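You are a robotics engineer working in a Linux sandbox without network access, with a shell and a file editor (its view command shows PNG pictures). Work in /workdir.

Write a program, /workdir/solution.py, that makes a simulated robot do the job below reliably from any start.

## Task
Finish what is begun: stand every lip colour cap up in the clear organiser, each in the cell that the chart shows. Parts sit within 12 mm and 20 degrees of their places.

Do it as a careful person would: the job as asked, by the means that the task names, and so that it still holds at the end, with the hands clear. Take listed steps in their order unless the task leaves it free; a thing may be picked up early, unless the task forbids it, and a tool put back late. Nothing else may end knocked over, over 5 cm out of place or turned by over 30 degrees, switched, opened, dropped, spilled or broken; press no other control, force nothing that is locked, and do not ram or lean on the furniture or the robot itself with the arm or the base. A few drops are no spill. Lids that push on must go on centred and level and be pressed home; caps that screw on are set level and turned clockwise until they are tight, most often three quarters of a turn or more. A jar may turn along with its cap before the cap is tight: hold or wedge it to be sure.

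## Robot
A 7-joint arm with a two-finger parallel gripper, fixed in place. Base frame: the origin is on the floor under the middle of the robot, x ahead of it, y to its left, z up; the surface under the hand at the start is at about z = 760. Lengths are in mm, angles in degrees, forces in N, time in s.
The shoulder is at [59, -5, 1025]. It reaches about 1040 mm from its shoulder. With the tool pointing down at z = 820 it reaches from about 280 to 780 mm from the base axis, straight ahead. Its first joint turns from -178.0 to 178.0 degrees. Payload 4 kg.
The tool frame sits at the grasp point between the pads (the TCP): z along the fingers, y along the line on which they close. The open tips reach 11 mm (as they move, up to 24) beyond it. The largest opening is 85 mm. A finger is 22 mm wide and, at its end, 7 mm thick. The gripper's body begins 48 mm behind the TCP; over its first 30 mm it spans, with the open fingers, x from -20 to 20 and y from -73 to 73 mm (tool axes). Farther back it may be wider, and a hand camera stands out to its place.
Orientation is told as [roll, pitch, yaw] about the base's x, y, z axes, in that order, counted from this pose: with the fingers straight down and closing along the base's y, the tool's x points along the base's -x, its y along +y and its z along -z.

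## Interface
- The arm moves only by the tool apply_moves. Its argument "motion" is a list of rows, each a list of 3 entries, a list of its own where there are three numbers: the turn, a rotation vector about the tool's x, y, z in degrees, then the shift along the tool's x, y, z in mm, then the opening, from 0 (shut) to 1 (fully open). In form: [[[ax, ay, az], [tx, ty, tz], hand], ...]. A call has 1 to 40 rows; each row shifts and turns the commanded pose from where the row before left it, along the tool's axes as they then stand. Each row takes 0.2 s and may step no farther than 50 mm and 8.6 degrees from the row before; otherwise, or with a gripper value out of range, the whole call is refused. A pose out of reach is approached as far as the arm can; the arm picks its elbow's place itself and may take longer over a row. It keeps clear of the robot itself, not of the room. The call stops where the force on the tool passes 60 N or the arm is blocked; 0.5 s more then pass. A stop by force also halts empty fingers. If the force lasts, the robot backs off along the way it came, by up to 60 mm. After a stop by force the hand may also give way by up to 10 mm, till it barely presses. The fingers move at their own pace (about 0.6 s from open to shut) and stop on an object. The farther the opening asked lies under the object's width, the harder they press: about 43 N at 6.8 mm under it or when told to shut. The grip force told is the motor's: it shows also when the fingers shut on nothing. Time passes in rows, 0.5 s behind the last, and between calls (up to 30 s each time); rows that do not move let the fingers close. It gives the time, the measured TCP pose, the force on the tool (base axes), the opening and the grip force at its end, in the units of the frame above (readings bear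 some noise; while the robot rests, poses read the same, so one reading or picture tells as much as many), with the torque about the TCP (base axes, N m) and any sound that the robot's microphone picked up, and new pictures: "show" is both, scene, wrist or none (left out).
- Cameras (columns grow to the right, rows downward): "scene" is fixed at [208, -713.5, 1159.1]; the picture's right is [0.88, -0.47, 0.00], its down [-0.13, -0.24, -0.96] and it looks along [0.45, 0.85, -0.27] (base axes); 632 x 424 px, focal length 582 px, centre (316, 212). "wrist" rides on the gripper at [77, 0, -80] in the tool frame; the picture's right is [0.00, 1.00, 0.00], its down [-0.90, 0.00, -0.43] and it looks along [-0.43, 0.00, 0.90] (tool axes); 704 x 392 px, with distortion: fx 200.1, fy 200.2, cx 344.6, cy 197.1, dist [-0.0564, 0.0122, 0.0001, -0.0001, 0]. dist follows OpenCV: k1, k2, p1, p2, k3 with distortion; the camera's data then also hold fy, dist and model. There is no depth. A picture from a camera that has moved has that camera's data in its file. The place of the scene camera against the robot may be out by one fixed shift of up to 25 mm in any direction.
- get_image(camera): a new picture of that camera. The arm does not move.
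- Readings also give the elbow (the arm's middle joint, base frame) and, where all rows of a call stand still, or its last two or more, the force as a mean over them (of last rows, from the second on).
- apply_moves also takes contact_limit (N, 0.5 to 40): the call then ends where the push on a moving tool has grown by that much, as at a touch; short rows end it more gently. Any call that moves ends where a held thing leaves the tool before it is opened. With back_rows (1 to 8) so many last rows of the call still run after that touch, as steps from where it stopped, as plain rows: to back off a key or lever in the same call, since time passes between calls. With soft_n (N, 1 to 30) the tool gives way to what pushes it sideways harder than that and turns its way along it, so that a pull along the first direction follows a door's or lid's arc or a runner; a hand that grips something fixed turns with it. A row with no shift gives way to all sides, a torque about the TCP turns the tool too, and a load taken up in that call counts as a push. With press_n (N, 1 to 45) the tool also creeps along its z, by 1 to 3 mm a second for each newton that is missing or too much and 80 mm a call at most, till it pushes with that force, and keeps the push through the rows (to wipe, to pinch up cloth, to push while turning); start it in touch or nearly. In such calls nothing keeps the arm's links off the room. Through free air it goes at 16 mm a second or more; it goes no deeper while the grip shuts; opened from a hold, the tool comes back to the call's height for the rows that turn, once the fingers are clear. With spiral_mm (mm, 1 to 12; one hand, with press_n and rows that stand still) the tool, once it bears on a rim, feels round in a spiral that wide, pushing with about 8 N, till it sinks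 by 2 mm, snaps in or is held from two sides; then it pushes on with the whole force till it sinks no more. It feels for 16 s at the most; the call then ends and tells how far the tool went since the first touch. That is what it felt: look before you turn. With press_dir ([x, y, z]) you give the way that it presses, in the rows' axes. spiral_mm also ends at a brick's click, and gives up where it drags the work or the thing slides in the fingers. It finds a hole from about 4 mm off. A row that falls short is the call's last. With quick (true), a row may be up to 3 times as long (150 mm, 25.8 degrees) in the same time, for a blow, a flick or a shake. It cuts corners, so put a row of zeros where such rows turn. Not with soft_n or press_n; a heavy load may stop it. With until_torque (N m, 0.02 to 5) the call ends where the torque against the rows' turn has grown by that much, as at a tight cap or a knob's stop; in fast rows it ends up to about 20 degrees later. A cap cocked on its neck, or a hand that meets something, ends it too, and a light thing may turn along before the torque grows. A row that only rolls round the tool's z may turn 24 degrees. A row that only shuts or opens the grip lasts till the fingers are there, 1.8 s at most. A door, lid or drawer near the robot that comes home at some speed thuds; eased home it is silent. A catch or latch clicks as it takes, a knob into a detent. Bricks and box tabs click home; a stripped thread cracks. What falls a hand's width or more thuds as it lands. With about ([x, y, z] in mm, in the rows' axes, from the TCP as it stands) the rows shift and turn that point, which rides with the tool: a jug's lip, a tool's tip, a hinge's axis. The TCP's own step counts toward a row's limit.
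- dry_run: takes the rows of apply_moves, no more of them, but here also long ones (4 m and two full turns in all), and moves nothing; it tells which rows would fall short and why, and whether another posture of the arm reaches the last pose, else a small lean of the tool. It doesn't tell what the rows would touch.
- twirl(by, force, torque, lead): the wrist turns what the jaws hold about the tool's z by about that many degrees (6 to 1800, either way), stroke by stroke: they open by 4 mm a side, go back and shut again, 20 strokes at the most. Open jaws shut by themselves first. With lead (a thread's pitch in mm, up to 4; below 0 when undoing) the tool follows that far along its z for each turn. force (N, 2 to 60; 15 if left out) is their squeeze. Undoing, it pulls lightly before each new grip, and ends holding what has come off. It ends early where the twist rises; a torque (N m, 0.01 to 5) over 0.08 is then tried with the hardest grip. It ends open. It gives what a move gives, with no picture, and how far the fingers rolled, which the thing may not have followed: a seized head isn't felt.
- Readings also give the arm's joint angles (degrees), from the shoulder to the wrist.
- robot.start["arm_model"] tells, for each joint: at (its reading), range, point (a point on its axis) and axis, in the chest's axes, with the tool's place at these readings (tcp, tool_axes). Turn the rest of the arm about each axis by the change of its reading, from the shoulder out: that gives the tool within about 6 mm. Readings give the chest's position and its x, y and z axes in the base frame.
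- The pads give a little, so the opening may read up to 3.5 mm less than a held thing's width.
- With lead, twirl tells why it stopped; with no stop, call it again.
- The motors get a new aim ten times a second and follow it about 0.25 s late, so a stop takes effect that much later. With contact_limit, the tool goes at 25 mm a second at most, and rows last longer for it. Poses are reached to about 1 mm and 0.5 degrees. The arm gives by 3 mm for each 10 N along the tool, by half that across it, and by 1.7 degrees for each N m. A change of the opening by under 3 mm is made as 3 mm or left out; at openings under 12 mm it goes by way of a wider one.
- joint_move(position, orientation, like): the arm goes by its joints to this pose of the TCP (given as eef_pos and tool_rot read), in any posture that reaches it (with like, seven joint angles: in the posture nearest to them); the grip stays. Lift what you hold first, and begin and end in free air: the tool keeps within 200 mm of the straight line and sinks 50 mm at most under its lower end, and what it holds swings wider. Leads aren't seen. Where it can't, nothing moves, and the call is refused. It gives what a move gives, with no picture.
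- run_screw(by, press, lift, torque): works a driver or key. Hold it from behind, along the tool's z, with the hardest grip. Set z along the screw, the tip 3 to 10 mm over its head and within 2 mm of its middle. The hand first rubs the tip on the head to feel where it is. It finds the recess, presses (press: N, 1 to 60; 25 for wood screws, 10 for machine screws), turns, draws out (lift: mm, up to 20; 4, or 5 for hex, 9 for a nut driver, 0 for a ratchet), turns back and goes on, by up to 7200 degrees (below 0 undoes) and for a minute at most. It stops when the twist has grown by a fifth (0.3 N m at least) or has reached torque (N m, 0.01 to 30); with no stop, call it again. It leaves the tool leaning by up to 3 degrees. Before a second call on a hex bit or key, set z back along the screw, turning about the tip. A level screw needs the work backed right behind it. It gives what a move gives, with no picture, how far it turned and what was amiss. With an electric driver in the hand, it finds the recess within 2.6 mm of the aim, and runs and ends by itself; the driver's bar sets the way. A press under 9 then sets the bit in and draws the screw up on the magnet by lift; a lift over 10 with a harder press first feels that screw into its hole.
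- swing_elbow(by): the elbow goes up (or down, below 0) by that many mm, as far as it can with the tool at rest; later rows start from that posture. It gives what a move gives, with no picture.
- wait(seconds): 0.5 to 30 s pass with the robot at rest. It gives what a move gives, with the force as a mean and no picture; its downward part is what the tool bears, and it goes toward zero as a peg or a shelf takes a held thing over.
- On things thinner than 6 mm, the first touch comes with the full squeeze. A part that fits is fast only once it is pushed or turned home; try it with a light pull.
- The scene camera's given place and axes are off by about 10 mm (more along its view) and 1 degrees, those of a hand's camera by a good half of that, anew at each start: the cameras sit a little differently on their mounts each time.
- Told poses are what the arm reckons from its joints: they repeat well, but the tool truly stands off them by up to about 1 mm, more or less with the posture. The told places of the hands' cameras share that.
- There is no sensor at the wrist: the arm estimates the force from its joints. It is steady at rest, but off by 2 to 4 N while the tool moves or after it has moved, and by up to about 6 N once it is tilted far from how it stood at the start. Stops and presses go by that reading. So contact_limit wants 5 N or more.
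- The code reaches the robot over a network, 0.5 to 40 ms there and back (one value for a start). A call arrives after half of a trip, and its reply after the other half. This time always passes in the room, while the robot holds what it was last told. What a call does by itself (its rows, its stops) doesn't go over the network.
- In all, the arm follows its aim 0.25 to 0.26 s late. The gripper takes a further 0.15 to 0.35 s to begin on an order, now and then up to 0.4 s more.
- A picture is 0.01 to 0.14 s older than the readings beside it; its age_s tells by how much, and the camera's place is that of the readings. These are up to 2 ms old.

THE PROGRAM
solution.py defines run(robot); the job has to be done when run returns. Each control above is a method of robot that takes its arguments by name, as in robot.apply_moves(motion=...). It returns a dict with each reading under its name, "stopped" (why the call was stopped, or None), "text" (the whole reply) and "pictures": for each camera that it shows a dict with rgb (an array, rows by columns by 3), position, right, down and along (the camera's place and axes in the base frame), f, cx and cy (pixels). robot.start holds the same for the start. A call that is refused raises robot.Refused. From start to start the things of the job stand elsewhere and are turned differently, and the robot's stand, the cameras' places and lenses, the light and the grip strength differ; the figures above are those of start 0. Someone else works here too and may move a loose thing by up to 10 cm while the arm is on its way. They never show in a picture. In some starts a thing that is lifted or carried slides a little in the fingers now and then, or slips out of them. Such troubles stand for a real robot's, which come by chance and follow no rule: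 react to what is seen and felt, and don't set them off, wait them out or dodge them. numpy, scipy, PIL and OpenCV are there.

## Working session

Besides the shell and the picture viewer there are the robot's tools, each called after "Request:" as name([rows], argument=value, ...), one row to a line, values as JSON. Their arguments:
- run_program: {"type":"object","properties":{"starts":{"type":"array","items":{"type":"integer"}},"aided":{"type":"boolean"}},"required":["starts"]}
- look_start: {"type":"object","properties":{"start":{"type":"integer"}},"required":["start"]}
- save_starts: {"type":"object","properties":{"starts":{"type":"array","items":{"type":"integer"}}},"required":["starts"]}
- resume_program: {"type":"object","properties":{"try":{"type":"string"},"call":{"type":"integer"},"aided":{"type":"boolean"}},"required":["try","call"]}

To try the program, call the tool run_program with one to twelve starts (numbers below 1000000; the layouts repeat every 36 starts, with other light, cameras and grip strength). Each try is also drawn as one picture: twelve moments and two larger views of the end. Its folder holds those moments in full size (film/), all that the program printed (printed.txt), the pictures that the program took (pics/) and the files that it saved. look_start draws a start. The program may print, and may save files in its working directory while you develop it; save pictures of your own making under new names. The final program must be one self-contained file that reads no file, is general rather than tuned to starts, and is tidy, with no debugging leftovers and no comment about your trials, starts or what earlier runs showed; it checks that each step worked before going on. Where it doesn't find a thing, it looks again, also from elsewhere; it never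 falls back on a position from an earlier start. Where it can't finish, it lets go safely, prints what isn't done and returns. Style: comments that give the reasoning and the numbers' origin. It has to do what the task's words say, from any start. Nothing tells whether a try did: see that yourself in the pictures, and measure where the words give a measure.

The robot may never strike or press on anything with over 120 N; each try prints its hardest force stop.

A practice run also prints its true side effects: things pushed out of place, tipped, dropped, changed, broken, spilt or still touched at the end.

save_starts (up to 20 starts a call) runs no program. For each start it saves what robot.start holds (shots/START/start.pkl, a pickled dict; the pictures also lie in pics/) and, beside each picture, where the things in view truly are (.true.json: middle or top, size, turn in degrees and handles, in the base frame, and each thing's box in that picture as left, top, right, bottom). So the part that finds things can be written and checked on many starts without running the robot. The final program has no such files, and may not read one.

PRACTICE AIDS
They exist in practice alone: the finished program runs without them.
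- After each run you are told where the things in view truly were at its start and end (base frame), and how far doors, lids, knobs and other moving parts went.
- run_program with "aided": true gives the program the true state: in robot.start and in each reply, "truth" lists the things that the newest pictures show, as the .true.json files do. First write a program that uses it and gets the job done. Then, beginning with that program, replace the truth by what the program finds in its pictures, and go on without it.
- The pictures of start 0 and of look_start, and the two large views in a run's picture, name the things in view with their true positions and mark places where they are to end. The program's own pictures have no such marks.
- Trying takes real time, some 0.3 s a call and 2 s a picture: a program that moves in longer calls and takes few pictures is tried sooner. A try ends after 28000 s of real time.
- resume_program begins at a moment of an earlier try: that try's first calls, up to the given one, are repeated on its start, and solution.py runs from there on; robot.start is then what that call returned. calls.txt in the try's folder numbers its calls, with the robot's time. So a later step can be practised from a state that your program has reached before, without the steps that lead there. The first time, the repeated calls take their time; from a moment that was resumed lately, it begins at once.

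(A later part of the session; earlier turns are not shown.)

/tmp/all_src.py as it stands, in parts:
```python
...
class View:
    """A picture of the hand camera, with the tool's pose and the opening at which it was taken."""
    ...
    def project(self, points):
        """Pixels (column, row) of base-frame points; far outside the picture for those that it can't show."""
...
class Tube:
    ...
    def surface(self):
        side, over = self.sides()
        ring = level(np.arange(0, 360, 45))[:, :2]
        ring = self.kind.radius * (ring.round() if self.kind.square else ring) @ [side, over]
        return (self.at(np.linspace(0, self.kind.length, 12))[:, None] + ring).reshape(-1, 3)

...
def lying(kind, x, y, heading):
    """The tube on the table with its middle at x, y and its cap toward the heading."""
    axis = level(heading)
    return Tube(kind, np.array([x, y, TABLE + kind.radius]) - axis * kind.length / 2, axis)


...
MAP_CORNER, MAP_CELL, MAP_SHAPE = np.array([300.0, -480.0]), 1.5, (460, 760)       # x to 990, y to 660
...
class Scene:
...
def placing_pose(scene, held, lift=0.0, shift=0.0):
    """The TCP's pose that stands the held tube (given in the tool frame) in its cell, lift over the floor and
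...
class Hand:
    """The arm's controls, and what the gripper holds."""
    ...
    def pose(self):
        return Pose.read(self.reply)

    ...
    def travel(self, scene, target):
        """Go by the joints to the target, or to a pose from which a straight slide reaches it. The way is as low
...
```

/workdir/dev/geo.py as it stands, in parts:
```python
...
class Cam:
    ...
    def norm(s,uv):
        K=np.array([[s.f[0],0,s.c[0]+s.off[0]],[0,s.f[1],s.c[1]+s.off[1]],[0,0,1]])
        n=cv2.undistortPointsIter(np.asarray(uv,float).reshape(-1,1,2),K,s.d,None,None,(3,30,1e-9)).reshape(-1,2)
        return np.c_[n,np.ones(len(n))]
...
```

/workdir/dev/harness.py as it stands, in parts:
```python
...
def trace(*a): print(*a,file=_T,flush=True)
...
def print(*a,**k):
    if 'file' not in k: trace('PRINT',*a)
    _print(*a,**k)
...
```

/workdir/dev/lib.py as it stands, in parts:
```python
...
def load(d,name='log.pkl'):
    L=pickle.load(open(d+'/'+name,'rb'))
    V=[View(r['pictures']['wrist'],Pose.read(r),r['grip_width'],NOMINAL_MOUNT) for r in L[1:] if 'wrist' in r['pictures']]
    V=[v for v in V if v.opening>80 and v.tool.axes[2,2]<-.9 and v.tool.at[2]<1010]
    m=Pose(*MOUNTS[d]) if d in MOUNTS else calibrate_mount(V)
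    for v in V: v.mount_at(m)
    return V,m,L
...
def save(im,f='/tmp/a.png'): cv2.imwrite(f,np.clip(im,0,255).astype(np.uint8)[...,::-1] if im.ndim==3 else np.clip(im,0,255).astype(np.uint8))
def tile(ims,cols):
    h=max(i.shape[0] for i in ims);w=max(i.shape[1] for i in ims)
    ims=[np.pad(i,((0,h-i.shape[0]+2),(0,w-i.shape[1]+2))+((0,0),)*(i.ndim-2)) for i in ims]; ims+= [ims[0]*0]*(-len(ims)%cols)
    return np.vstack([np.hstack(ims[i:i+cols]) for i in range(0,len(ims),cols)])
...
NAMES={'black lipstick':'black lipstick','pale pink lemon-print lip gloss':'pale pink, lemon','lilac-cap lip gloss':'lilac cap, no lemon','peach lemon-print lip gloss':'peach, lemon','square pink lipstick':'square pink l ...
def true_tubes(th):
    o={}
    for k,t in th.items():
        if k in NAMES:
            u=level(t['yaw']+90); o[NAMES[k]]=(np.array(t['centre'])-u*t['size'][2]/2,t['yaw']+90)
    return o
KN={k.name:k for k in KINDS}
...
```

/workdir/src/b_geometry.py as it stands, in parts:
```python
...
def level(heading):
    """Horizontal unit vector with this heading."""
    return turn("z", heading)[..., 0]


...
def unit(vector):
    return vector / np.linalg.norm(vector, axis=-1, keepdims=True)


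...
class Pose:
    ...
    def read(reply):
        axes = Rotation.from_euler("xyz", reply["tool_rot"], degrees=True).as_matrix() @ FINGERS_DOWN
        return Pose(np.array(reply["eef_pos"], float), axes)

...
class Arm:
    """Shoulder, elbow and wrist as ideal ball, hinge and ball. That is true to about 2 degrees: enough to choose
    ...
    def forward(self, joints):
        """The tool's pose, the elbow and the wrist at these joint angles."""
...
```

```bash
cd /workdir; cat > dev/tr.sh <<'E'
#!/bin/bash
# compact view of a trace: tr.sh run [from] [to]
sed -n "${2:-1},${3:-\$}p" /workdir/runs/$1/trace.txt | grep -v 'carrying_grip -> None\|standing_grip -> None' | sed -E 's/ +/ /g; s/, /,/g; s/the force on the tool changed.*/contact/' | cut -c1-${W:-190}
E
chmod +x dev/tr.sh; dev/tr.sh 013_start13 | head -52; grep -c . runs/013_start19/trace.txt; grep -v '#' runs/013_start19/trace.txt | grep 'Job.advance\|Job.pick\|insert\|lay_down\|seating\|fit_org' | cut -c1-150 | head -70
```

```text
 #0 start w0 c0 [457.9,-41.7,1113.1] [0.0,0.0,0.0] F [0.0,0.0,0.0] g 85.1 0.0 J [-138 -38 -82 79 -38 103 -132] PIC 
> Job.survey 
 #1 joint w4 c9 [520.1,-189.9,974.9] [0.1,19.9,-179.9] F [-1.0,-0.8,0.8] g 85.1 0.1 J [-37 19 -12 102 -7 42 31] 
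 #2 apply w6 c10 [520.1,-189.9,974.9] [0.1,19.9,-179.9] F [-1.0,-0.7,0.7] g 85.1 0.0 J [-37 19 -12 102 -7 42 31] PIC 
 #3 apply w8 c12 [679.8,-190.5,975.7] [-0.2,20.1,-179.9] F [-1.7,-1.9,0.8] g 85.1 0.1 J [-25 37 -8 72 -2 53 20] PIC 
 #4 apply w10 c13 [680.3,0.2,975.1] [0.0,19.9,179.5] F [-0.3,-3.6,0.3] g 85.1 0.1 J [-2 32 -4 80 3 48 -3] PIC 
 #5 apply w11 c15 [520.4,-0.8,974.4] [-0.1,20.1,-180.0] F [-0.4,-4.0,-0.3] g 85.1 0.0 J [ -5 13 -5 110 2 37 -1] PIC 
 #6 apply w13 c17 [519.6,190.6,974.7] [0.0,20.0,-179.9] F [-1.3,-2.8,0.9] g 85.1 0.1 J [ 24 18 -5 102 16 43 -39] PIC 
 #7 apply w15 c18 [680.2,189.7,975.0] [-0.1,20.0,-180.0] F [-1.7,-2.8,2.1] g 85.1 0.1 J [ 17 37 -5 72 12 54 -27] PIC 
 #8 apply w16 c20 [559.2,380.2,974.7] [0.1,20.2,-180.0] F [-2.6,-2.7,1.6] g 85.1 0.1 J [ 43 36 -1 72 18 58 -52] PIC 
 fit_organiser -> (P[476.8 101.5 760. ][180. 0. 175.6],0.79) 0.2s
> Job.advance square beige
 carrying_grip -> G(P[709. -75.8 785.1][ 0. 0. 172.8] w21.0 room3.0 cost0.0) 0.0s
>> Job.pick <square beige [709. -75.8 766.5] h-7.2 z0.00> G(P[709. -75.8 785.1][ 0. 0. 172.8] w21.0 room3.0 cost0.0)
 #9 apply w44 c36 [559.5,379.9,974.7] [0.1,20.2,-180.0] F [-2.4,-2.7,1.6] g 50.3 0.1 J [ 43 36 -1 72 18 58 -52] 
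 #10 joint w46 c40 [638.9,-69.1,830.0] [0.2,0.2,172.9] F [-2.1,-1.8,0.2] g 50.3 0.1 J [-7 48 -1 73 1 58 -1] 
 #11 apply w48 c41 [708.9,-75.4,829.4] [-0.2,-0.1,172.9] F [-1.7,-2.4,2.2] g 50.0 0.0 J [-7 58 -1 52 1 70 -1] PIC 
>>> Job.refit <square beige [709. -75.8 766.5] h-7.2 z0.00>
 fit_lying -> (<square beige [709. -75.8 766.5] h-7.2 z0.00>,0.87,1.60,1.00) 0.0s
 fit_lying -> (<red,silver cap [630.2 1.8 767.5] h110.0 z0.00>,0.44,1.74,0.18) 0.0s
 fit_lying -> (<red stripes [619.9 -26.6 769. ] h115.2 z0.00>,0.53,1.62,0.59) 0.0s
 fit_lying -> (<peach,lemon [798.6 -50.8 769. ] h-7.0 z0.00>,0.79,1.44,1.00) 0.0s
 fit_lying -> (<square pink lipstick [ 695.4 -111.3 770.2] h-6.6 z0.00>,0.75,1.34,0.49) 0.0s
 Job.refit -> <square beige [709. -75.8 766.5] h-7.2 z0.00> 0.1s
 carrying_grip -> G(P[709. -75.8 785.1][ 0. 0. 172.8] w21.0 room3.0 cost0.0) 0.0s
 #12 apply w49 c43 [709.9,-75.7,811.9] [-0.2,-0.1,172.9] F [-1.9,-2.1,2.1] g 21.1 0.0 J [-7 60 -1 52 1 68 -1] 
 #13 apply w51 c45 [708.6,-75.7,784.4] [0.1,0.0,172.5] F [-0.6,-3.4,1.2] g 21.1 0.1 J [-7 61 -1 54 1 65 -1] 
 #14 apply w52 c46 [708.7,-75.7,784.6] [0.1,0.0,172.5] F [-0.5,-3.3,1.3] g 11.8 36.2 J [-7 61 -1 54 1 65 -1] 
 #15 apply w53 c47 [709.5,-75.5,830.6] [0.1,0.0,172.5] F [-1.7,-1.3,0.2] g 11.8 35.4 J [-7 58 -1 51 1 70 -1] 
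 Job.pick -> True 0.5s
>> Job.lay_down 
 free_spot -> P[ 650.3 -160.1 784.6][ 0.1 0. -13.8] 0.2s
 #16 joint w63 c57 [620.8,-152.7,839.9] [-0.2,0.1,-13.9] F [-0.9,-1.9,0.8] g 11.8 36.2 J [ 1 50 32 74 -27 64 -160] 
 #17 apply w65 c58 [650.7,-160.0,796.8] [0.5,-0.1,-13.9] F [0.1,-1.7,1.3] g 11.8 36.4 J [ -1 57 31 68 -29 63 -160] 
 #18 apply w66 c60 [650.4,-160.1,785.4] [0.0,-0.1,-13.9] F [-0.5,-2.1,2.8] g 11.8 35.8 J [ -1 58 31 68 -30 62 -160] 
 #19 apply w67 c61 [650.2,-160.6,828.8] [0.0,0.1,-13.4] F [-1.3,-1.9,0.2] g 23.3 0.0 J [ -1 55 32 66 -28 67 -161] 
> Job.advance square beige
 standing_grip -> G(P[ 589.9 -145.1 781.5][ 0. 62. 166.1] w21.0 room3.0 cost0.0) 0.0s
>> Job.pick <square beige [ 650.1 -160. 766.5] h166.1 z0.00> G(P[ 589.9 -145.1 781.5][ 0. 62. 166.1] w21.0 room3.0 cost0.0)
 #20 apply w70 c64 [524.9,-128.3,828.3] [0.1,0.0,-13.4] F [-1.6,-1.7,1.2] g 23.3 0.0 J [ 5 41 33 98 -28 50 -154] 
 #21 joint w74 c72 [589.7,-144.8,911.0] [-0.6,62.0,165.6] F [0.2,-2.6,2.1] g 23.3 0.0 J [-11 35 8 139 6 -56 -6] 
 #22 apply w78 c74 [589.6,-145.9,827.2] [0.3,62.1,166.3] F [-2.0,-5.5,0.8] g 50.0 0.1 J [-12 52 7 138 4 -73 -5] PIC 
>>> Job.refit <square beige [ 650.1 -160. 766.5] h166.1 z0.00>
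 fit_lying -> (<square beige [ 648.9 -160. 766.5] h166.9 z0.00>,0.87,1.28,1.00) 0.0s
 Job.refit -> <square beige [ 648.9 -160. 766.5] h166.9 z0.00> 0.0s
 standing_grip -> G(P[ 588.4 -146. 781.5][ 0. 62. 166.9] w21.0 room3.0 cost0.0) 0.0s
 #23 apply w79 c76 [588.6,-145.6,807.2] [0.3,62.0,167.4] F [-2.6,-4.0,2.8] g 21.1 0.1 J [-13 56 7 138 6 -76 -5] 
 #24 apply w81 c78 [588.1,-146.6,781.5] [0.3,62.0,166.8] F [-2.1,-5.0,3.8] g 21.1 0.1 J [-12 61 7 136 5 -80 -5] 
 #25 apply w82 c79 [588.1,-146.6,781.5] [0.3,62.0,166.8] F [-2.1,-5.0,3.9] g 11.8 35.6 J [-12 61 7 136 5 -80 -5] 
 #26 apply w84 c80 [588.4,-146.3,827.1] [-0.5,61.8,166.6] F [-1.2,-4.2,3.4] g 11.8 35.6 J [-13 52 7 138 7 -73 -5] 
 Job.pick -> True 1.5s
>> Job.insert 
626
   fit_organiser -> (P[695.2 -36.4 760. ][-180.     0.   178.5], 0.82) 0.2s
> Job.advance square beige
>> Job.pick <square beige [ 707.6 -175.   766.5] h-6.0 z0.00> G(P[ 651.5 -169.6  787.5][  0.  25. 174.] w20.0 room3.0 cost0.7)
   Job.pick -> True 1.1s
>> Job.lay_down 
> Job.advance square beige
>> Job.pick <square beige [ 545.3 -249.7  766.5] h-154.9 z0.00> G(P[ 489.  -276.1  781.5][   0.    62.  -154.9] w21.0 room3.0 cost0.2)
   Job.pick -> True 4.1s
>> Job.insert 
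    fit_organiser -> (P[696.3 -36.2 760. ][180.    0.  178.8], 0.95) 0.0s
    seating -> (6.50, 1.50) 0.0s
   Job.insert -> True 1.1s
> Job.advance short, black cap
>> Job.pick <mauve, pink cap [645.4 110.4 767. ] h176.6 z0.00> G(P[584.2 114.  785.1][  0.    0.  176.6] w22.0 room3.0 cost0.6)
   Job.pick -> True 0.9s
>> Job.lay_down 
> Job.advance short, black cap
>> Job.pick <short, black cap [656.1 128.8 768. ] h173.0 z0.00> G(P[599.  131.9 789.8][-12.3  35.4 165.8] w24.0 room3.0 cost1.6)
   Job.pick -> False 1.7s
> Job.advance short, black cap
>> Job.pick <short, black cap [655.3 129.2 768. ] h172.6 z0.00> G(P[598.3 132.7 789.8][-12.3  35.4 165.4] w24.0 room3.0 cost1.6)
   Job.pick -> False 5.7s
> Job.advance short, black cap
>> Job.pick <dark red, grey cap [659.8  92.5 768.5] h177.4 z0.00> G(P[659.8  92.5 785. ][ 0.   0.  -2.6] w25.0 room3.0 cost0.2)
   Job.pick -> True 0.5s
>> Job.lay_down 
> Job.advance short, black cap
>> Job.pick <short, black cap [661.4 126.5 768. ] h166.8 z0.00> G(P[660.8 124.1 785.1][  0.    0.  -13.2] w19.0 room-1.0 cost4.0)
   Job.pick -> False 1.4s
> Job.advance short, black cap
>> Job.pick <short, black cap [660.9 127.9 768. ] h167.2 z0.00> G(P[678.3 121.4 785.1][  0.    0.  -12.8] w19.0 room-1.8 cost4.9)
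   Job.pick -> False 1.4s
> Job.advance short, black cap
>> Job.pick <short, black cap [664.9 130.1 768. ] h166.4 z0.00> G(P[664.3 127.6 785.1][  0.    0.  -13.6] w19.0 room-1.0 cost4.0)
   Job.pick -> False 0.9s
> Job.advance short, black cap
>> Job.pick <short, black cap [661.9 127.1 768. ] h167.2 z0.00> G(P[661.7 126.1 785.1][  0.    0.  -12.8] w22.0 room2.0 cost1.0)
   Job.pick -> False 0.9s
> Job.advance short, black cap
>> Job.pick <short, black cap [661.5 127.2 768. ] h167.2 z0.00> G(P[661.3 126.2 785.1][  0.    0.  -12.8] w22.0 room2.0 cost1.0)
   Job.pick -> False 1.0s
> Job.advance long, black cap
>> Job.pick <short, black cap [661.9 127.1 768. ] h167.2 z0.00> G(P[661.7 126.1 785.1][  0.    0.  -12.8] w22.0 room2.0 cost1.0)
   Job.pick -> False 1.0s
> Job.advance long, black cap
>> Job.pick <short, black cap [661.5 127.2 768. ] h167.2 z0.00> G(P[661.3 126.2 785.1][  0.    0.  -12.8] w22.0 room2.0 cost1.0)
   Job.pick -> False 1.0s
> Job.advance long, black cap
>> Job.pick <short, black cap [661.4 126.9 768. ] h167.2 z0.00> G(P[661.2 125.9 785.1][  0.    0.  -12.8] w22.0 room2.0 cost1.0)
   Job.pick -> False 1.1s
> Job.advance long, black cap
>> Job.pick <short, black cap [661.4 126.9 768. ] h167.2 z0.00> G(P[661.2 125.9 785.1][  0.    0.  -12.8] w22.0 room2.0 cost1.0)
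   Job.pick -> False 0.9s
> Job.advance long, black cap
>> Job.pick <short, black cap [661.5 127.2 768. ] h167.6 z0.00> G(P[661.3 126.2 785.1][  0.    0.  -12.4] w22.0 room2.0 cost1.0)
   Job.pick -> False 1.0s
> Job.advance long, black cap
>> Job.pick <short, black cap [661.5 127.2 768. ] h166.8 z0.00> G(P[661.3 126.2 785.1][  0.    0.  -13.2] w22.0 room2.0 cost1.0)
   Job.pick -> False 1.1s
> Job.advance long, black cap
>> Job.pick <short, black cap [661.4 126.9 768. ] h166.8 z0.00> G(P[661.2 125.9 785.1][  0.    0.  -13.2] w22.0 room2.0 cost1.0)
   Job.pick -> False 1.1s
> Job.advance long, black cap
>> Job.pick <short, black cap [661.4 126.9 768. ] h166.8 z0.00> G(P[661.2 125.9 785.1][  0.    0.  -13.2] w22.0 room2.0 cost1.0)
   Job.pick -> False 1.3s
> Job.advance long, black cap
>> Job.pick <short, black cap [661.6 127.5 768. ] h167.2 z0.00> G(P[673.3 123.8 785.1][  0.    0.  -12.8] w22.0 room2.0 cost1.1)
   Job.pick -> False 1.1s
> Job.advance slim white, crusted
>> Job.pick <long, black cap [680.3 151.6 768. ] h167.2 z0.00> G(P[714.7 138.2 789.8][ 12.3 -35.4 -20. ] w21.0 room0.7 cost4.0)
```

```bash
cd /workdir; cat >> dev/lib.py <<'E'
def unp(x):
    if isinstance(x,tuple) and x and x[0]=='T': return Tube(KN[x[1]],x[2],x[3])
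    if isinstance(x,tuple) and x and x[0]=='P': return Pose(x[1],x[2])
    return [unp(y) for y in x] if isinstance(x,list) else x
class Run:
    def __init__(s,d):
        s.d=d if d.startswith('/') else '/workdir/runs/'+d; s.log,ev=pickle.load(open(s.d+'/log.pkl','rb')); s.ev=[(i,n,unp(a),unp(r)) for i,n,a,r in ev]
        s.mount=next(unp(r['belief']['mount']) for r in s.log if 'belief' in r); s.pics=[i for i,r in enumerate(s.log) if i and 'wrist' in r['pictures']]
    def view(s,i):
        r=s.log[i]; p=r['pictures']['wrist']; return View({**p,'rgb':cv2.imdecode(p['rgb'],1)},Pose.read(r),r['grip_width'],s.mount)
    def scene(s,i):
        b=s.log[i]['belief']; return Scene(unp(b['org']),{t.kind:t for t in unp(b['standing'])},{t.kind:t for t in unp(b['lying'])},None)
    def held(s,i): return unp(s.log[i]['belief']['held'])
    def truth(s,i): return {NAMES.get(t['name'],t['name']):t for t in s.log[i].get('truth',[])}
    def true_lying(s,i): return {KN[n]:Tube(KN[n],f,level(h)) for n,(f,h) in true_tubes({t['name']:t for t in s.log[i].get('truth',[]) if t['tilt']>85 and t['centre'][2]<773}).items()}
def crop(v,at,Z=3,size=340,tubes=(),flip=False):
    c0=v.project(at); M=np.float32([[Z,0,-Z*c0[0]+size/2],[0,Z,-Z*c0[1]+size/2]])
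    im=cv2.warpAffine(v.rgb*150/np.percentile(v.grey,70),M,(size,size),flags=cv2.INTER_CUBIC).clip(0,255).astype(np.uint8)
    for t,col in tubes:
        px=v.project(t.surface())*Z+M[:,2]; cv2.polylines(im,[cv2.convexHull((px*8).round().astype(np.int32))],True,col,1,cv2.LINE_AA,3)
    return im[::-1,::-1].copy() if flip else im
def label(im,t): cv2.putText(im,str(t),(3,13),0,.45,(255,255,0),1,cv2.LINE_AA); return im
E
n=$(grep -n 'Job.pick <short' runs/013_start19/trace.txt | head -1 | cut -d: -f1); dev/tr.sh 013_start19 $n $((n+13)); n=$(grep -n 'Job.pick <short' runs/013_start19/trace.txt | sed -n 6p | cut -d: -f1); dev/tr.sh 013_start19 $n $((n+13))
cat > /tmp/v.py <<'E'
exec(open('/workdir/dev/lib.py').read())
R=Run('013_start19'); ims=[]
for i,n,a,r in R.ev:
    if n=='Job.refit' and len(ims)<12:
        v=R.view(i); S=R.scene(i+1); T=R.true_lying(i)
        ims.append(label(crop(v,r.middle,2.2,380,[(t,(255,0,0)) for t in S.lying.values()]+[(t,(0,255,0)) for t in T.values()]),f'{i} {r.kind.name}'))
save(tile(ims,4))
E
python /tmp/v.py
```

```text
>> Job.pick <short,black cap [656.1 128.8 768. ] h173.0 z0.00> G(P[599. 131.9 789.8][-12.3 35.4 165.8] w24.0 room3.0 cost1.6)
 #45 joint w167 c149 [599.4,131.6,834.7] [-12.3,35.5,165.9] F [0.4,1.0,-0.3] g 24.4 0.0 J [ 22 35 7 121 -13 -13 -14] 
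 #46 apply w170 c150 [598.6,132.5,834.5] [-12.3,35.5,166.0] F [0.2,0.2,-1.0] g 50.4 0.0 J [ 22 35 7 121 -13 -13 -14] PIC 
>>> Job.refit <short,black cap [656.1 128.8 768. ] h173.0 z0.00>
 fit_lying -> (<short,black cap [655.3 129.2 768. ] h172.6 z0.00>,0.71,1.21,1.00) 0.0s
 fit_lying -> (<long,black cap [673.7 145.2 768. ] h169.6 z0.00>,0.79,0.99,1.00) 0.0s
 fit_lying -> (<dark red,grey cap [660.1 94.7 768.5] h174.0 z0.00>,0.82,0.72,0.84) 0.0s
 Job.refit -> <short,black cap [655.3 129.2 768. ] h172.6 z0.00> 0.1s
 carrying_grip -> G(P[598.3 132.7 789.8][-12.3 35.4 165.4] w24.0 room3.0 cost1.6) 1.3s
 #47 apply w173 c154 [598.2,132.3,816.4] [-12.2,34.9,165.0] F [0.7,-0.3,0.4] g 24.4 0.0 J [ 22 38 7 121 -14 -15 -15] 
 #48 apply w174 c156 [597.9,133.0,789.6] [-12.2,35.5,165.5] F [1.0,0.3,1.2] g 24.4 0.0 J [ 21 42 5 122 -13 -21 -16] 
 #49 apply w175 c157 [597.9,132.9,789.5] [-12.2,35.5,165.5] F [2.0,-0.1,-0.6] g 0.0 17.0 J [ 21 42 5 122 -13 -21 -16] 
 #50 apply w176 c158 [597.9,132.9,789.5] [-12.2,35.5,165.5] F [2.0,0.0,-0.4] g 23.9 0.0 J [ 21 42 5 122 -13 -21 -16] 
 #51 apply w177 c159 [598.6,132.9,835.1] [-12.2,35.5,165.5] F [1.3,-1.3,-0.9] g 23.9 0.1 J [ 23 35 7 121 -14 -13 -14] 
>> Job.pick <short,black cap [661.9 127.1 768. ] h167.2 z0.00> G(P[661.7 126.1 785.1][ 0. 0. -12.8] w22.0 room2.0 cost1.0)
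 #92 joint w286 c264 [661.6,126.6,830.4] [0.1,0.0,-12.7] F [0.8,-0.9,-0.7] g 22.1 0.0 J [ 8 53 -7 64 6 63 152] 
 #93 apply w288 c265 [661.4,125.0,830.3] [0.1,0.0,-12.7] F [0.8,-0.1,-0.8] g 49.9 0.1 J [ 8 53 -7 64 6 63 152] PIC 
>>> Job.refit <short,black cap [661.9 127.1 768. ] h167.2 z0.00>
 fit_lying -> (<short,black cap [661.5 127.2 768. ] h167.2 z0.00>,0.67,1.02,1.00) 0.0s
 fit_lying -> (<long,black cap [678.7 151.6 768. ] h166.6 z0.00>,0.72,1.73,0.47) 0.0s
 Job.refit -> <short,black cap [661.5 127.2 768. ] h167.2 z0.00> 0.0s
 carrying_grip -> G(P[661.3 126.2 785.1][ 0. 0. -12.8] w22.0 room2.0 cost1.0) 0.6s
 #94 apply w290 c268 [661.5,126.1,811.0] [-0.1,0.1,-13.0] F [0.3,-0.3,-1.8] g 22.1 0.0 J [ 9 54 -7 65 6 62 151] 
 #95 apply w292 c270 [661.5,126.7,791.9] [-0.1,0.2,-13.0] F [0.0,-2.7,2.1] g 22.1 0.0 J [ 8 56 -7 65 7 59 151] STOP stopped in row 6: contact
 #96 apply w292 c271 [661.2,125.8,830.4] [0.0,-0.6,-12.5] F [1.2,-1.3,0.6] g 22.1 0.0 J [ 8 52 -8 65 7 62 151] 
 Job.pick -> False 0.9s
> Job.advance short,black cap
 standing_grip -> G(P[619.3 135.7 781.5][ 0. 62. 167.2] w22.0 room1.7 cost1.3) 0.0s
```

View /tmp/a.png

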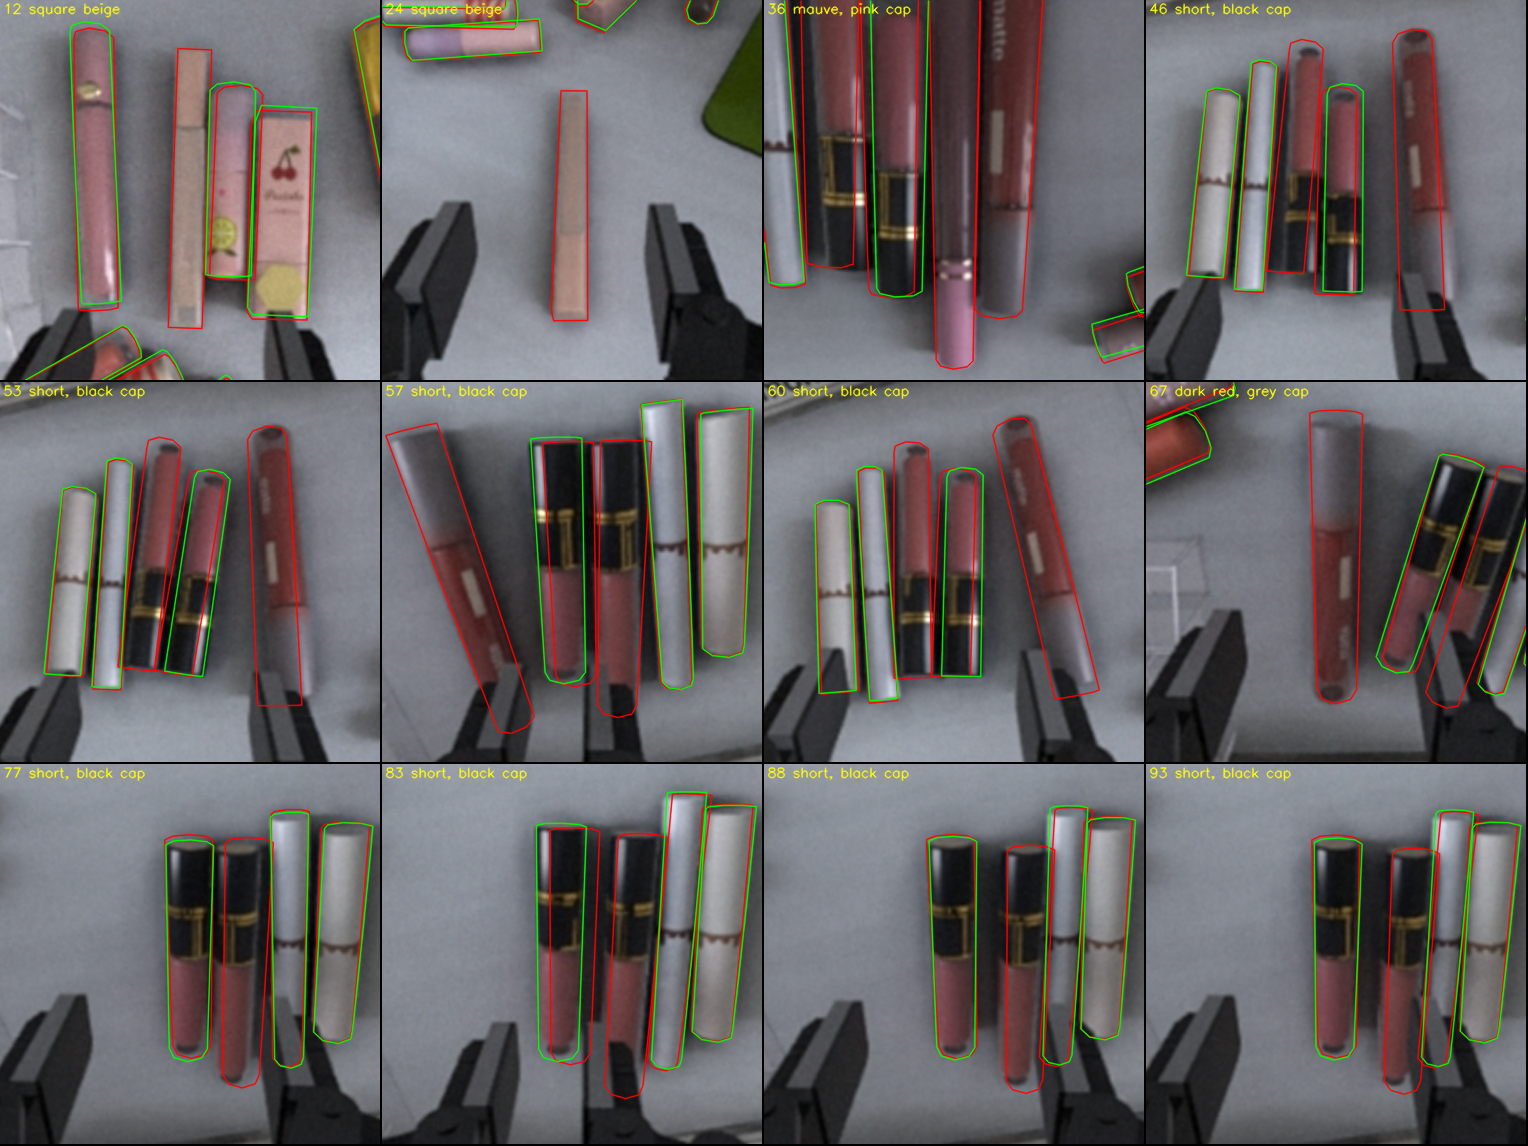

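```bash
cd /workdir; cat > /tmp/v.py <<'E'
exec(open('/workdir/dev/lib.py').read())
def dev(arm,a,b):
    P=np.array([arm.forward(q)[0].at for q in np.linspace(a,b,40)]); u=unit(P[-1]-P[0]); d=P-P[0]; t=np.clip(d@u,0,np.linalg.norm(P[-1]-P[0]))
    return round(np.linalg.norm(d-t[:,None]*u,axis=1).max()),round(min(P[0,2],P[-1,2])-P[:,2].min())
for d in('013_start13','013_start19','013_start1'):
    R=Run(d); arm=Arm(R.log[0]); o=[]
    for i,r in enumerate(R.log):
        if r['call'][0]=='joint_move':
            a=np.array(R.log[i-1]['joint angles']); b=np.array(r['call'][1]['like']); o.append((dev(arm,a,b),round(r['clock']-R.log[i-1]['clock'],1),round(abs(a-b).max())))
    print(sorted(o)[-6:])
    S=R.scene(-1); S.furniture=np.full(MAP_SHAPE,99,np.float32)
    class F:
        start=R.log[0]
    H=Hand(F); H.reply=R.log[-1]; H.held=R.held(-1); H.order=0
    H.slide=lambda p:print('slide',p.at) or True
    def sw(p,q): print(H.pose.at,p.at,H.joints,q,dev(arm,H.joints,q)); return True
    H.swing=sw; H.travel(S,placing_pose(S,H.held,50))
E
python /tmp/v.py
```

```text
[((11, 5), 9.5, 159), ((46, 0), 3.7, 51), ((96, 26), 8.2, 149), ((124, 0), 9.0, 164)]
[ 588.4 -146.3  827.1] [ 502.15  137.13 1075.25] [-13.   52.2   7.1 138.3   6.9 -72.6  -5.2] [ 26.54   4.48  -0.   103.27  18.6   49.26 139.67] (111, 0)
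[((76, 38), 14.9, 281), ((80, 0), 7.3, 103), ((88, 0), 5.8, 100), ((95, 15), 7.8, 138), ((99, 25), 8.1, 146), ((107, 27), 8.6, 157)]
[ 543.2 -238.9  946.5] [626.     1.67 945.7 ] [-30.2  27.6   1.2 139.1  11.3 -49.1  -3.6] [-17.88  25.7  -25.81 103.39  28.46  27.54 153.6 ] (40, 32)
[((98, 34), 9.0, 165), ((104, 20), 9.5, 158), ((113, 4), 6.7, 110), ((115, 21), 6.0, 106), ((126, 58), 8.5, 157), ((188, 10), 7.2, 131)]
[558.8 -61.7 851.6] [591.46 -39.43 901.09] [ 22.5  47.1   5.1 136.4 -51.  -61.1  -5.7] [   7.57   25.62   17.48  113.02  -35.72   17.16 -142.78] (40, 20)
```

```bash
cd /workdir; cat > /tmp/v.py <<'E'
exec(open('/workdir/dev/lib.py').read())
for d in('013_start13','013_start19','013_start1'):
    R=Run(d); arm=Arm(R.log[0]); o=[]
    for i,r in enumerate(R.log):
        if r['call'][0]=='joint_move':
            a=np.array(R.log[i-1]['joint angles']); b=np.array(r['call'][1]['like'])
            if max(a[3],b[3])>126: print(d,i,a.round(),b.round(),(np.array(r['joint angles'])-b).round(),round(r['clock']-R.log[i-1]['clock'],1),R.log[i-1]['eef_pos'],r['eef_pos'],R.held(i) is not None)
E
python /tmp/v.py; tail -3 runs/013_start19/calls.txt | cut -c1-400;  tail -2 runs/013_start13/calls.txt | cut -c1-400; tail -2 runs/013_start1/calls.txt | cut -c1-400
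```

```text
013_start13 21 [   5.   41.   33.   98.  -28.   50. -154.] [-12.  35.   7. 139.   6. -56.  -5.] [ 0. -0.  1.  0.  1. -0. -1.] 8.2 [524.9, -128.3, 828.3] [589.7, -144.8, 911.0] False
013_start19 172 [ 11.  51. -35.  86.  37.  28. 151.] [ 34.  47.  -5. 129.  -8. -59.   5.] [-0.  0. -0. -0.  0.  0.  0.] 8.1 [601.2, 382.9, 834.2] [547.3, 351.8, 851.3] False
013_start19 178 [ 35.  52.  -5. 129.  -9. -63.   5.] [-15.  25. -27. 103.  30.  29. 149.] [ 1.  1.  1. -1. -1. -0.  1.] 11.5 [544.5, 352.3, 826.8] [625.3, 23.4, 957.0] True
013_start19 204 [ -10.   57.   32.   61.  -24.   80. -163.] [-19.  27.   8. 141.   9. -50.  -6.] [-0. -0.  0.  0.  0. -0. -0.] 8.6 [580.1, -224.7, 831.3] [547.1, -212.8, 946.8] False
013_start19 207 [-19.  27.   8. 141.   8. -50.  -6.] [-23.  49.  -0.  72.  -0.  59.   3.] [-0. -0. -0.  0.  0. -0.  0.] 6.2 [547.3, -212.0, 946.9] [600.7, -231.7, 829.9] False
013_start19 218 [-26.  47.   1.  75.  -1.  57.   4.] [-29.  28.   0. 138.   6. -48.  -2.] [-1.  0. -1. -0.  0.  0.  1.] 6.0 [577.7, -252.2, 831.0] [546.9, -240.7, 946.3] False
013_start1 24 [  -6.   55.   33.   60.  -24.   83. -163.] [-17.  36.   7. 133.   7. -51.  -6.] [-1. -1. -0.  0. -0.  1.  0.] 8.5 [589.8, -194.9, 856.6] [606.5, -200.8, 912.1] False
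013_start1 31 [-18.  36.   6. 133.   8. -51.  -6.] [ -6.  26. -17.  99.  23.  30. 153.] [-2.  1. -3. -1.  2.  1. -2.] 11.5 [605.6, -199.9, 911.5] [640.5, 41.9, 956.5] True
013_start1 73 [ 21.  61. -28.  50.  26.  72. 165.] [ 29.  37.  -7. 128.  -9. -47.   7.] [-0.  0.  0. -0.  1. -0. -0.] 9.5 [624.0, 337.3, 829.7] [581.8, 314.8, 912.2] False
013_start1 79 [ 31.  52.  -6. 127. -11. -62.   5.] [-11.  31. -22.  94.  28.  31. 153.] [-0.  1. -0. -0.  1. -0. -1.] 11.5 [577.4, 315.6, 825.9] [675.9, 23.6, 940.8] True
013_start1 96 [ 11.  46. -24.  99.  74.   6. 110.] [ 30.  52.  -5. 129.  -6. -63.   4.] [-1.  0. -1. -0. -0.  0.  0.] 6.0 [627.3, 335.0, 834.1] [574.3, 310.7, 826.6] False
013_start1 103 [ 27.  47.  -6. 129.  -4. -58.   5.] [-19.  37. -32.  84.  34.  39. 153.] [-0.  1. -0. -1.  0.  1.  0.] 11.2 [574.7, 310.0, 851.6] [716.1, 1.1, 956.1] True
013_start1 120 [  6.  51. -35.  86.  36.  27. 153.] [ 29.  47.  -5. 129.  -7. -59.   5.] [-0.  0. -0. -0.  0.  0.  0.] 8.2 [631.1, 336.2, 835.3] [574.7, 310.3, 851.3] False
013_start1 126 [ 29.  52.  -6. 129.  -6. -63.   5.] [ -3.  35. -20.  83.  27.  38. 151.] [-1.  1. -2. -1.  2.  1. -1.] 11.5 [572.3, 310.4, 826.3] [715.0, 73.2, 957.1] True
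013_start1 144 [-21.  69. -26.  28.  32.  99. 170.] [-29.  29.  -8. 137.   1. -47.   4.] [-0.  0.  0. -0. -0.  0. -0.] 9.0 [654.9, -223.0, 857.9] [576.8, -199.3, 946.8] False
013_start1 151 [-25.  36.  -7. 138.  -4. -56.   5.] [ -7.  24. -18. 105.  26.  27. 150.] [-2.  1. -3. -1.  3.  1. -2.] 10.8 [576.9, -189.6, 912.0] [617.4, 42.9, 945.0] True
013_start1 170 [-24.  35. -33.  94.  38.  32. 150.] [ 26.  52.  -5. 134.  -6. -68.   4.] [-1.  0. -0. -0.  0.  0.  1.] 8.1 [674.8, -22.1, 932.9] [571.5, 261.3, 826.4] False
013_start1 172 [ 25.  52.  -5. 133.  -6. -68.   4.] [-28.  18.  -0. 102. -14.  43.  37.] [-1. -0. -1.  0. -0. -0.  0.] 6.7 [571.5, 261.2, 826.5] [519.7, -190.2, 975.5] False
013_start1 182 [ 48.  32.   6.  80.  13.  54. -50.] [ 16.  52.  -0. 133.   8. -67.   1.] [-0. -0. -0. -0.  0.  0.  0.] 6.8 [534.3, 362.8, 975.3] [603.7, 193.9, 826.9] False
013_start1 189 [ 13.  21.  -3. 136.  10. -39.  -4.] [  15.   23.   28.  104.  -29.   29. -151.] [ 1. -1.  1.  1. -1.  1.  1.] 11.8 [573.1, 183.6, 986.1] [612.3, -40.2, 959.5] True
013_start1 229 [-22.  55.  -4.  64. -12.  83.  -8.] [ 30.  19.  11. 139. -65. -47.  21.] [ 1. -0.  2.  0.  1.  1. -0.] 7.2 [555.9, -100.4, 834.9] [526.9, -59.7, 986.2] False
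222 581.8 s apply_moves
223 583.0 s apply_moves
224 585.5 s apply_moves
25 78.9 s apply_moves
26 80.0 s apply_moves
234 644.6 s apply_moves
235 646.4 s apply_moves
```

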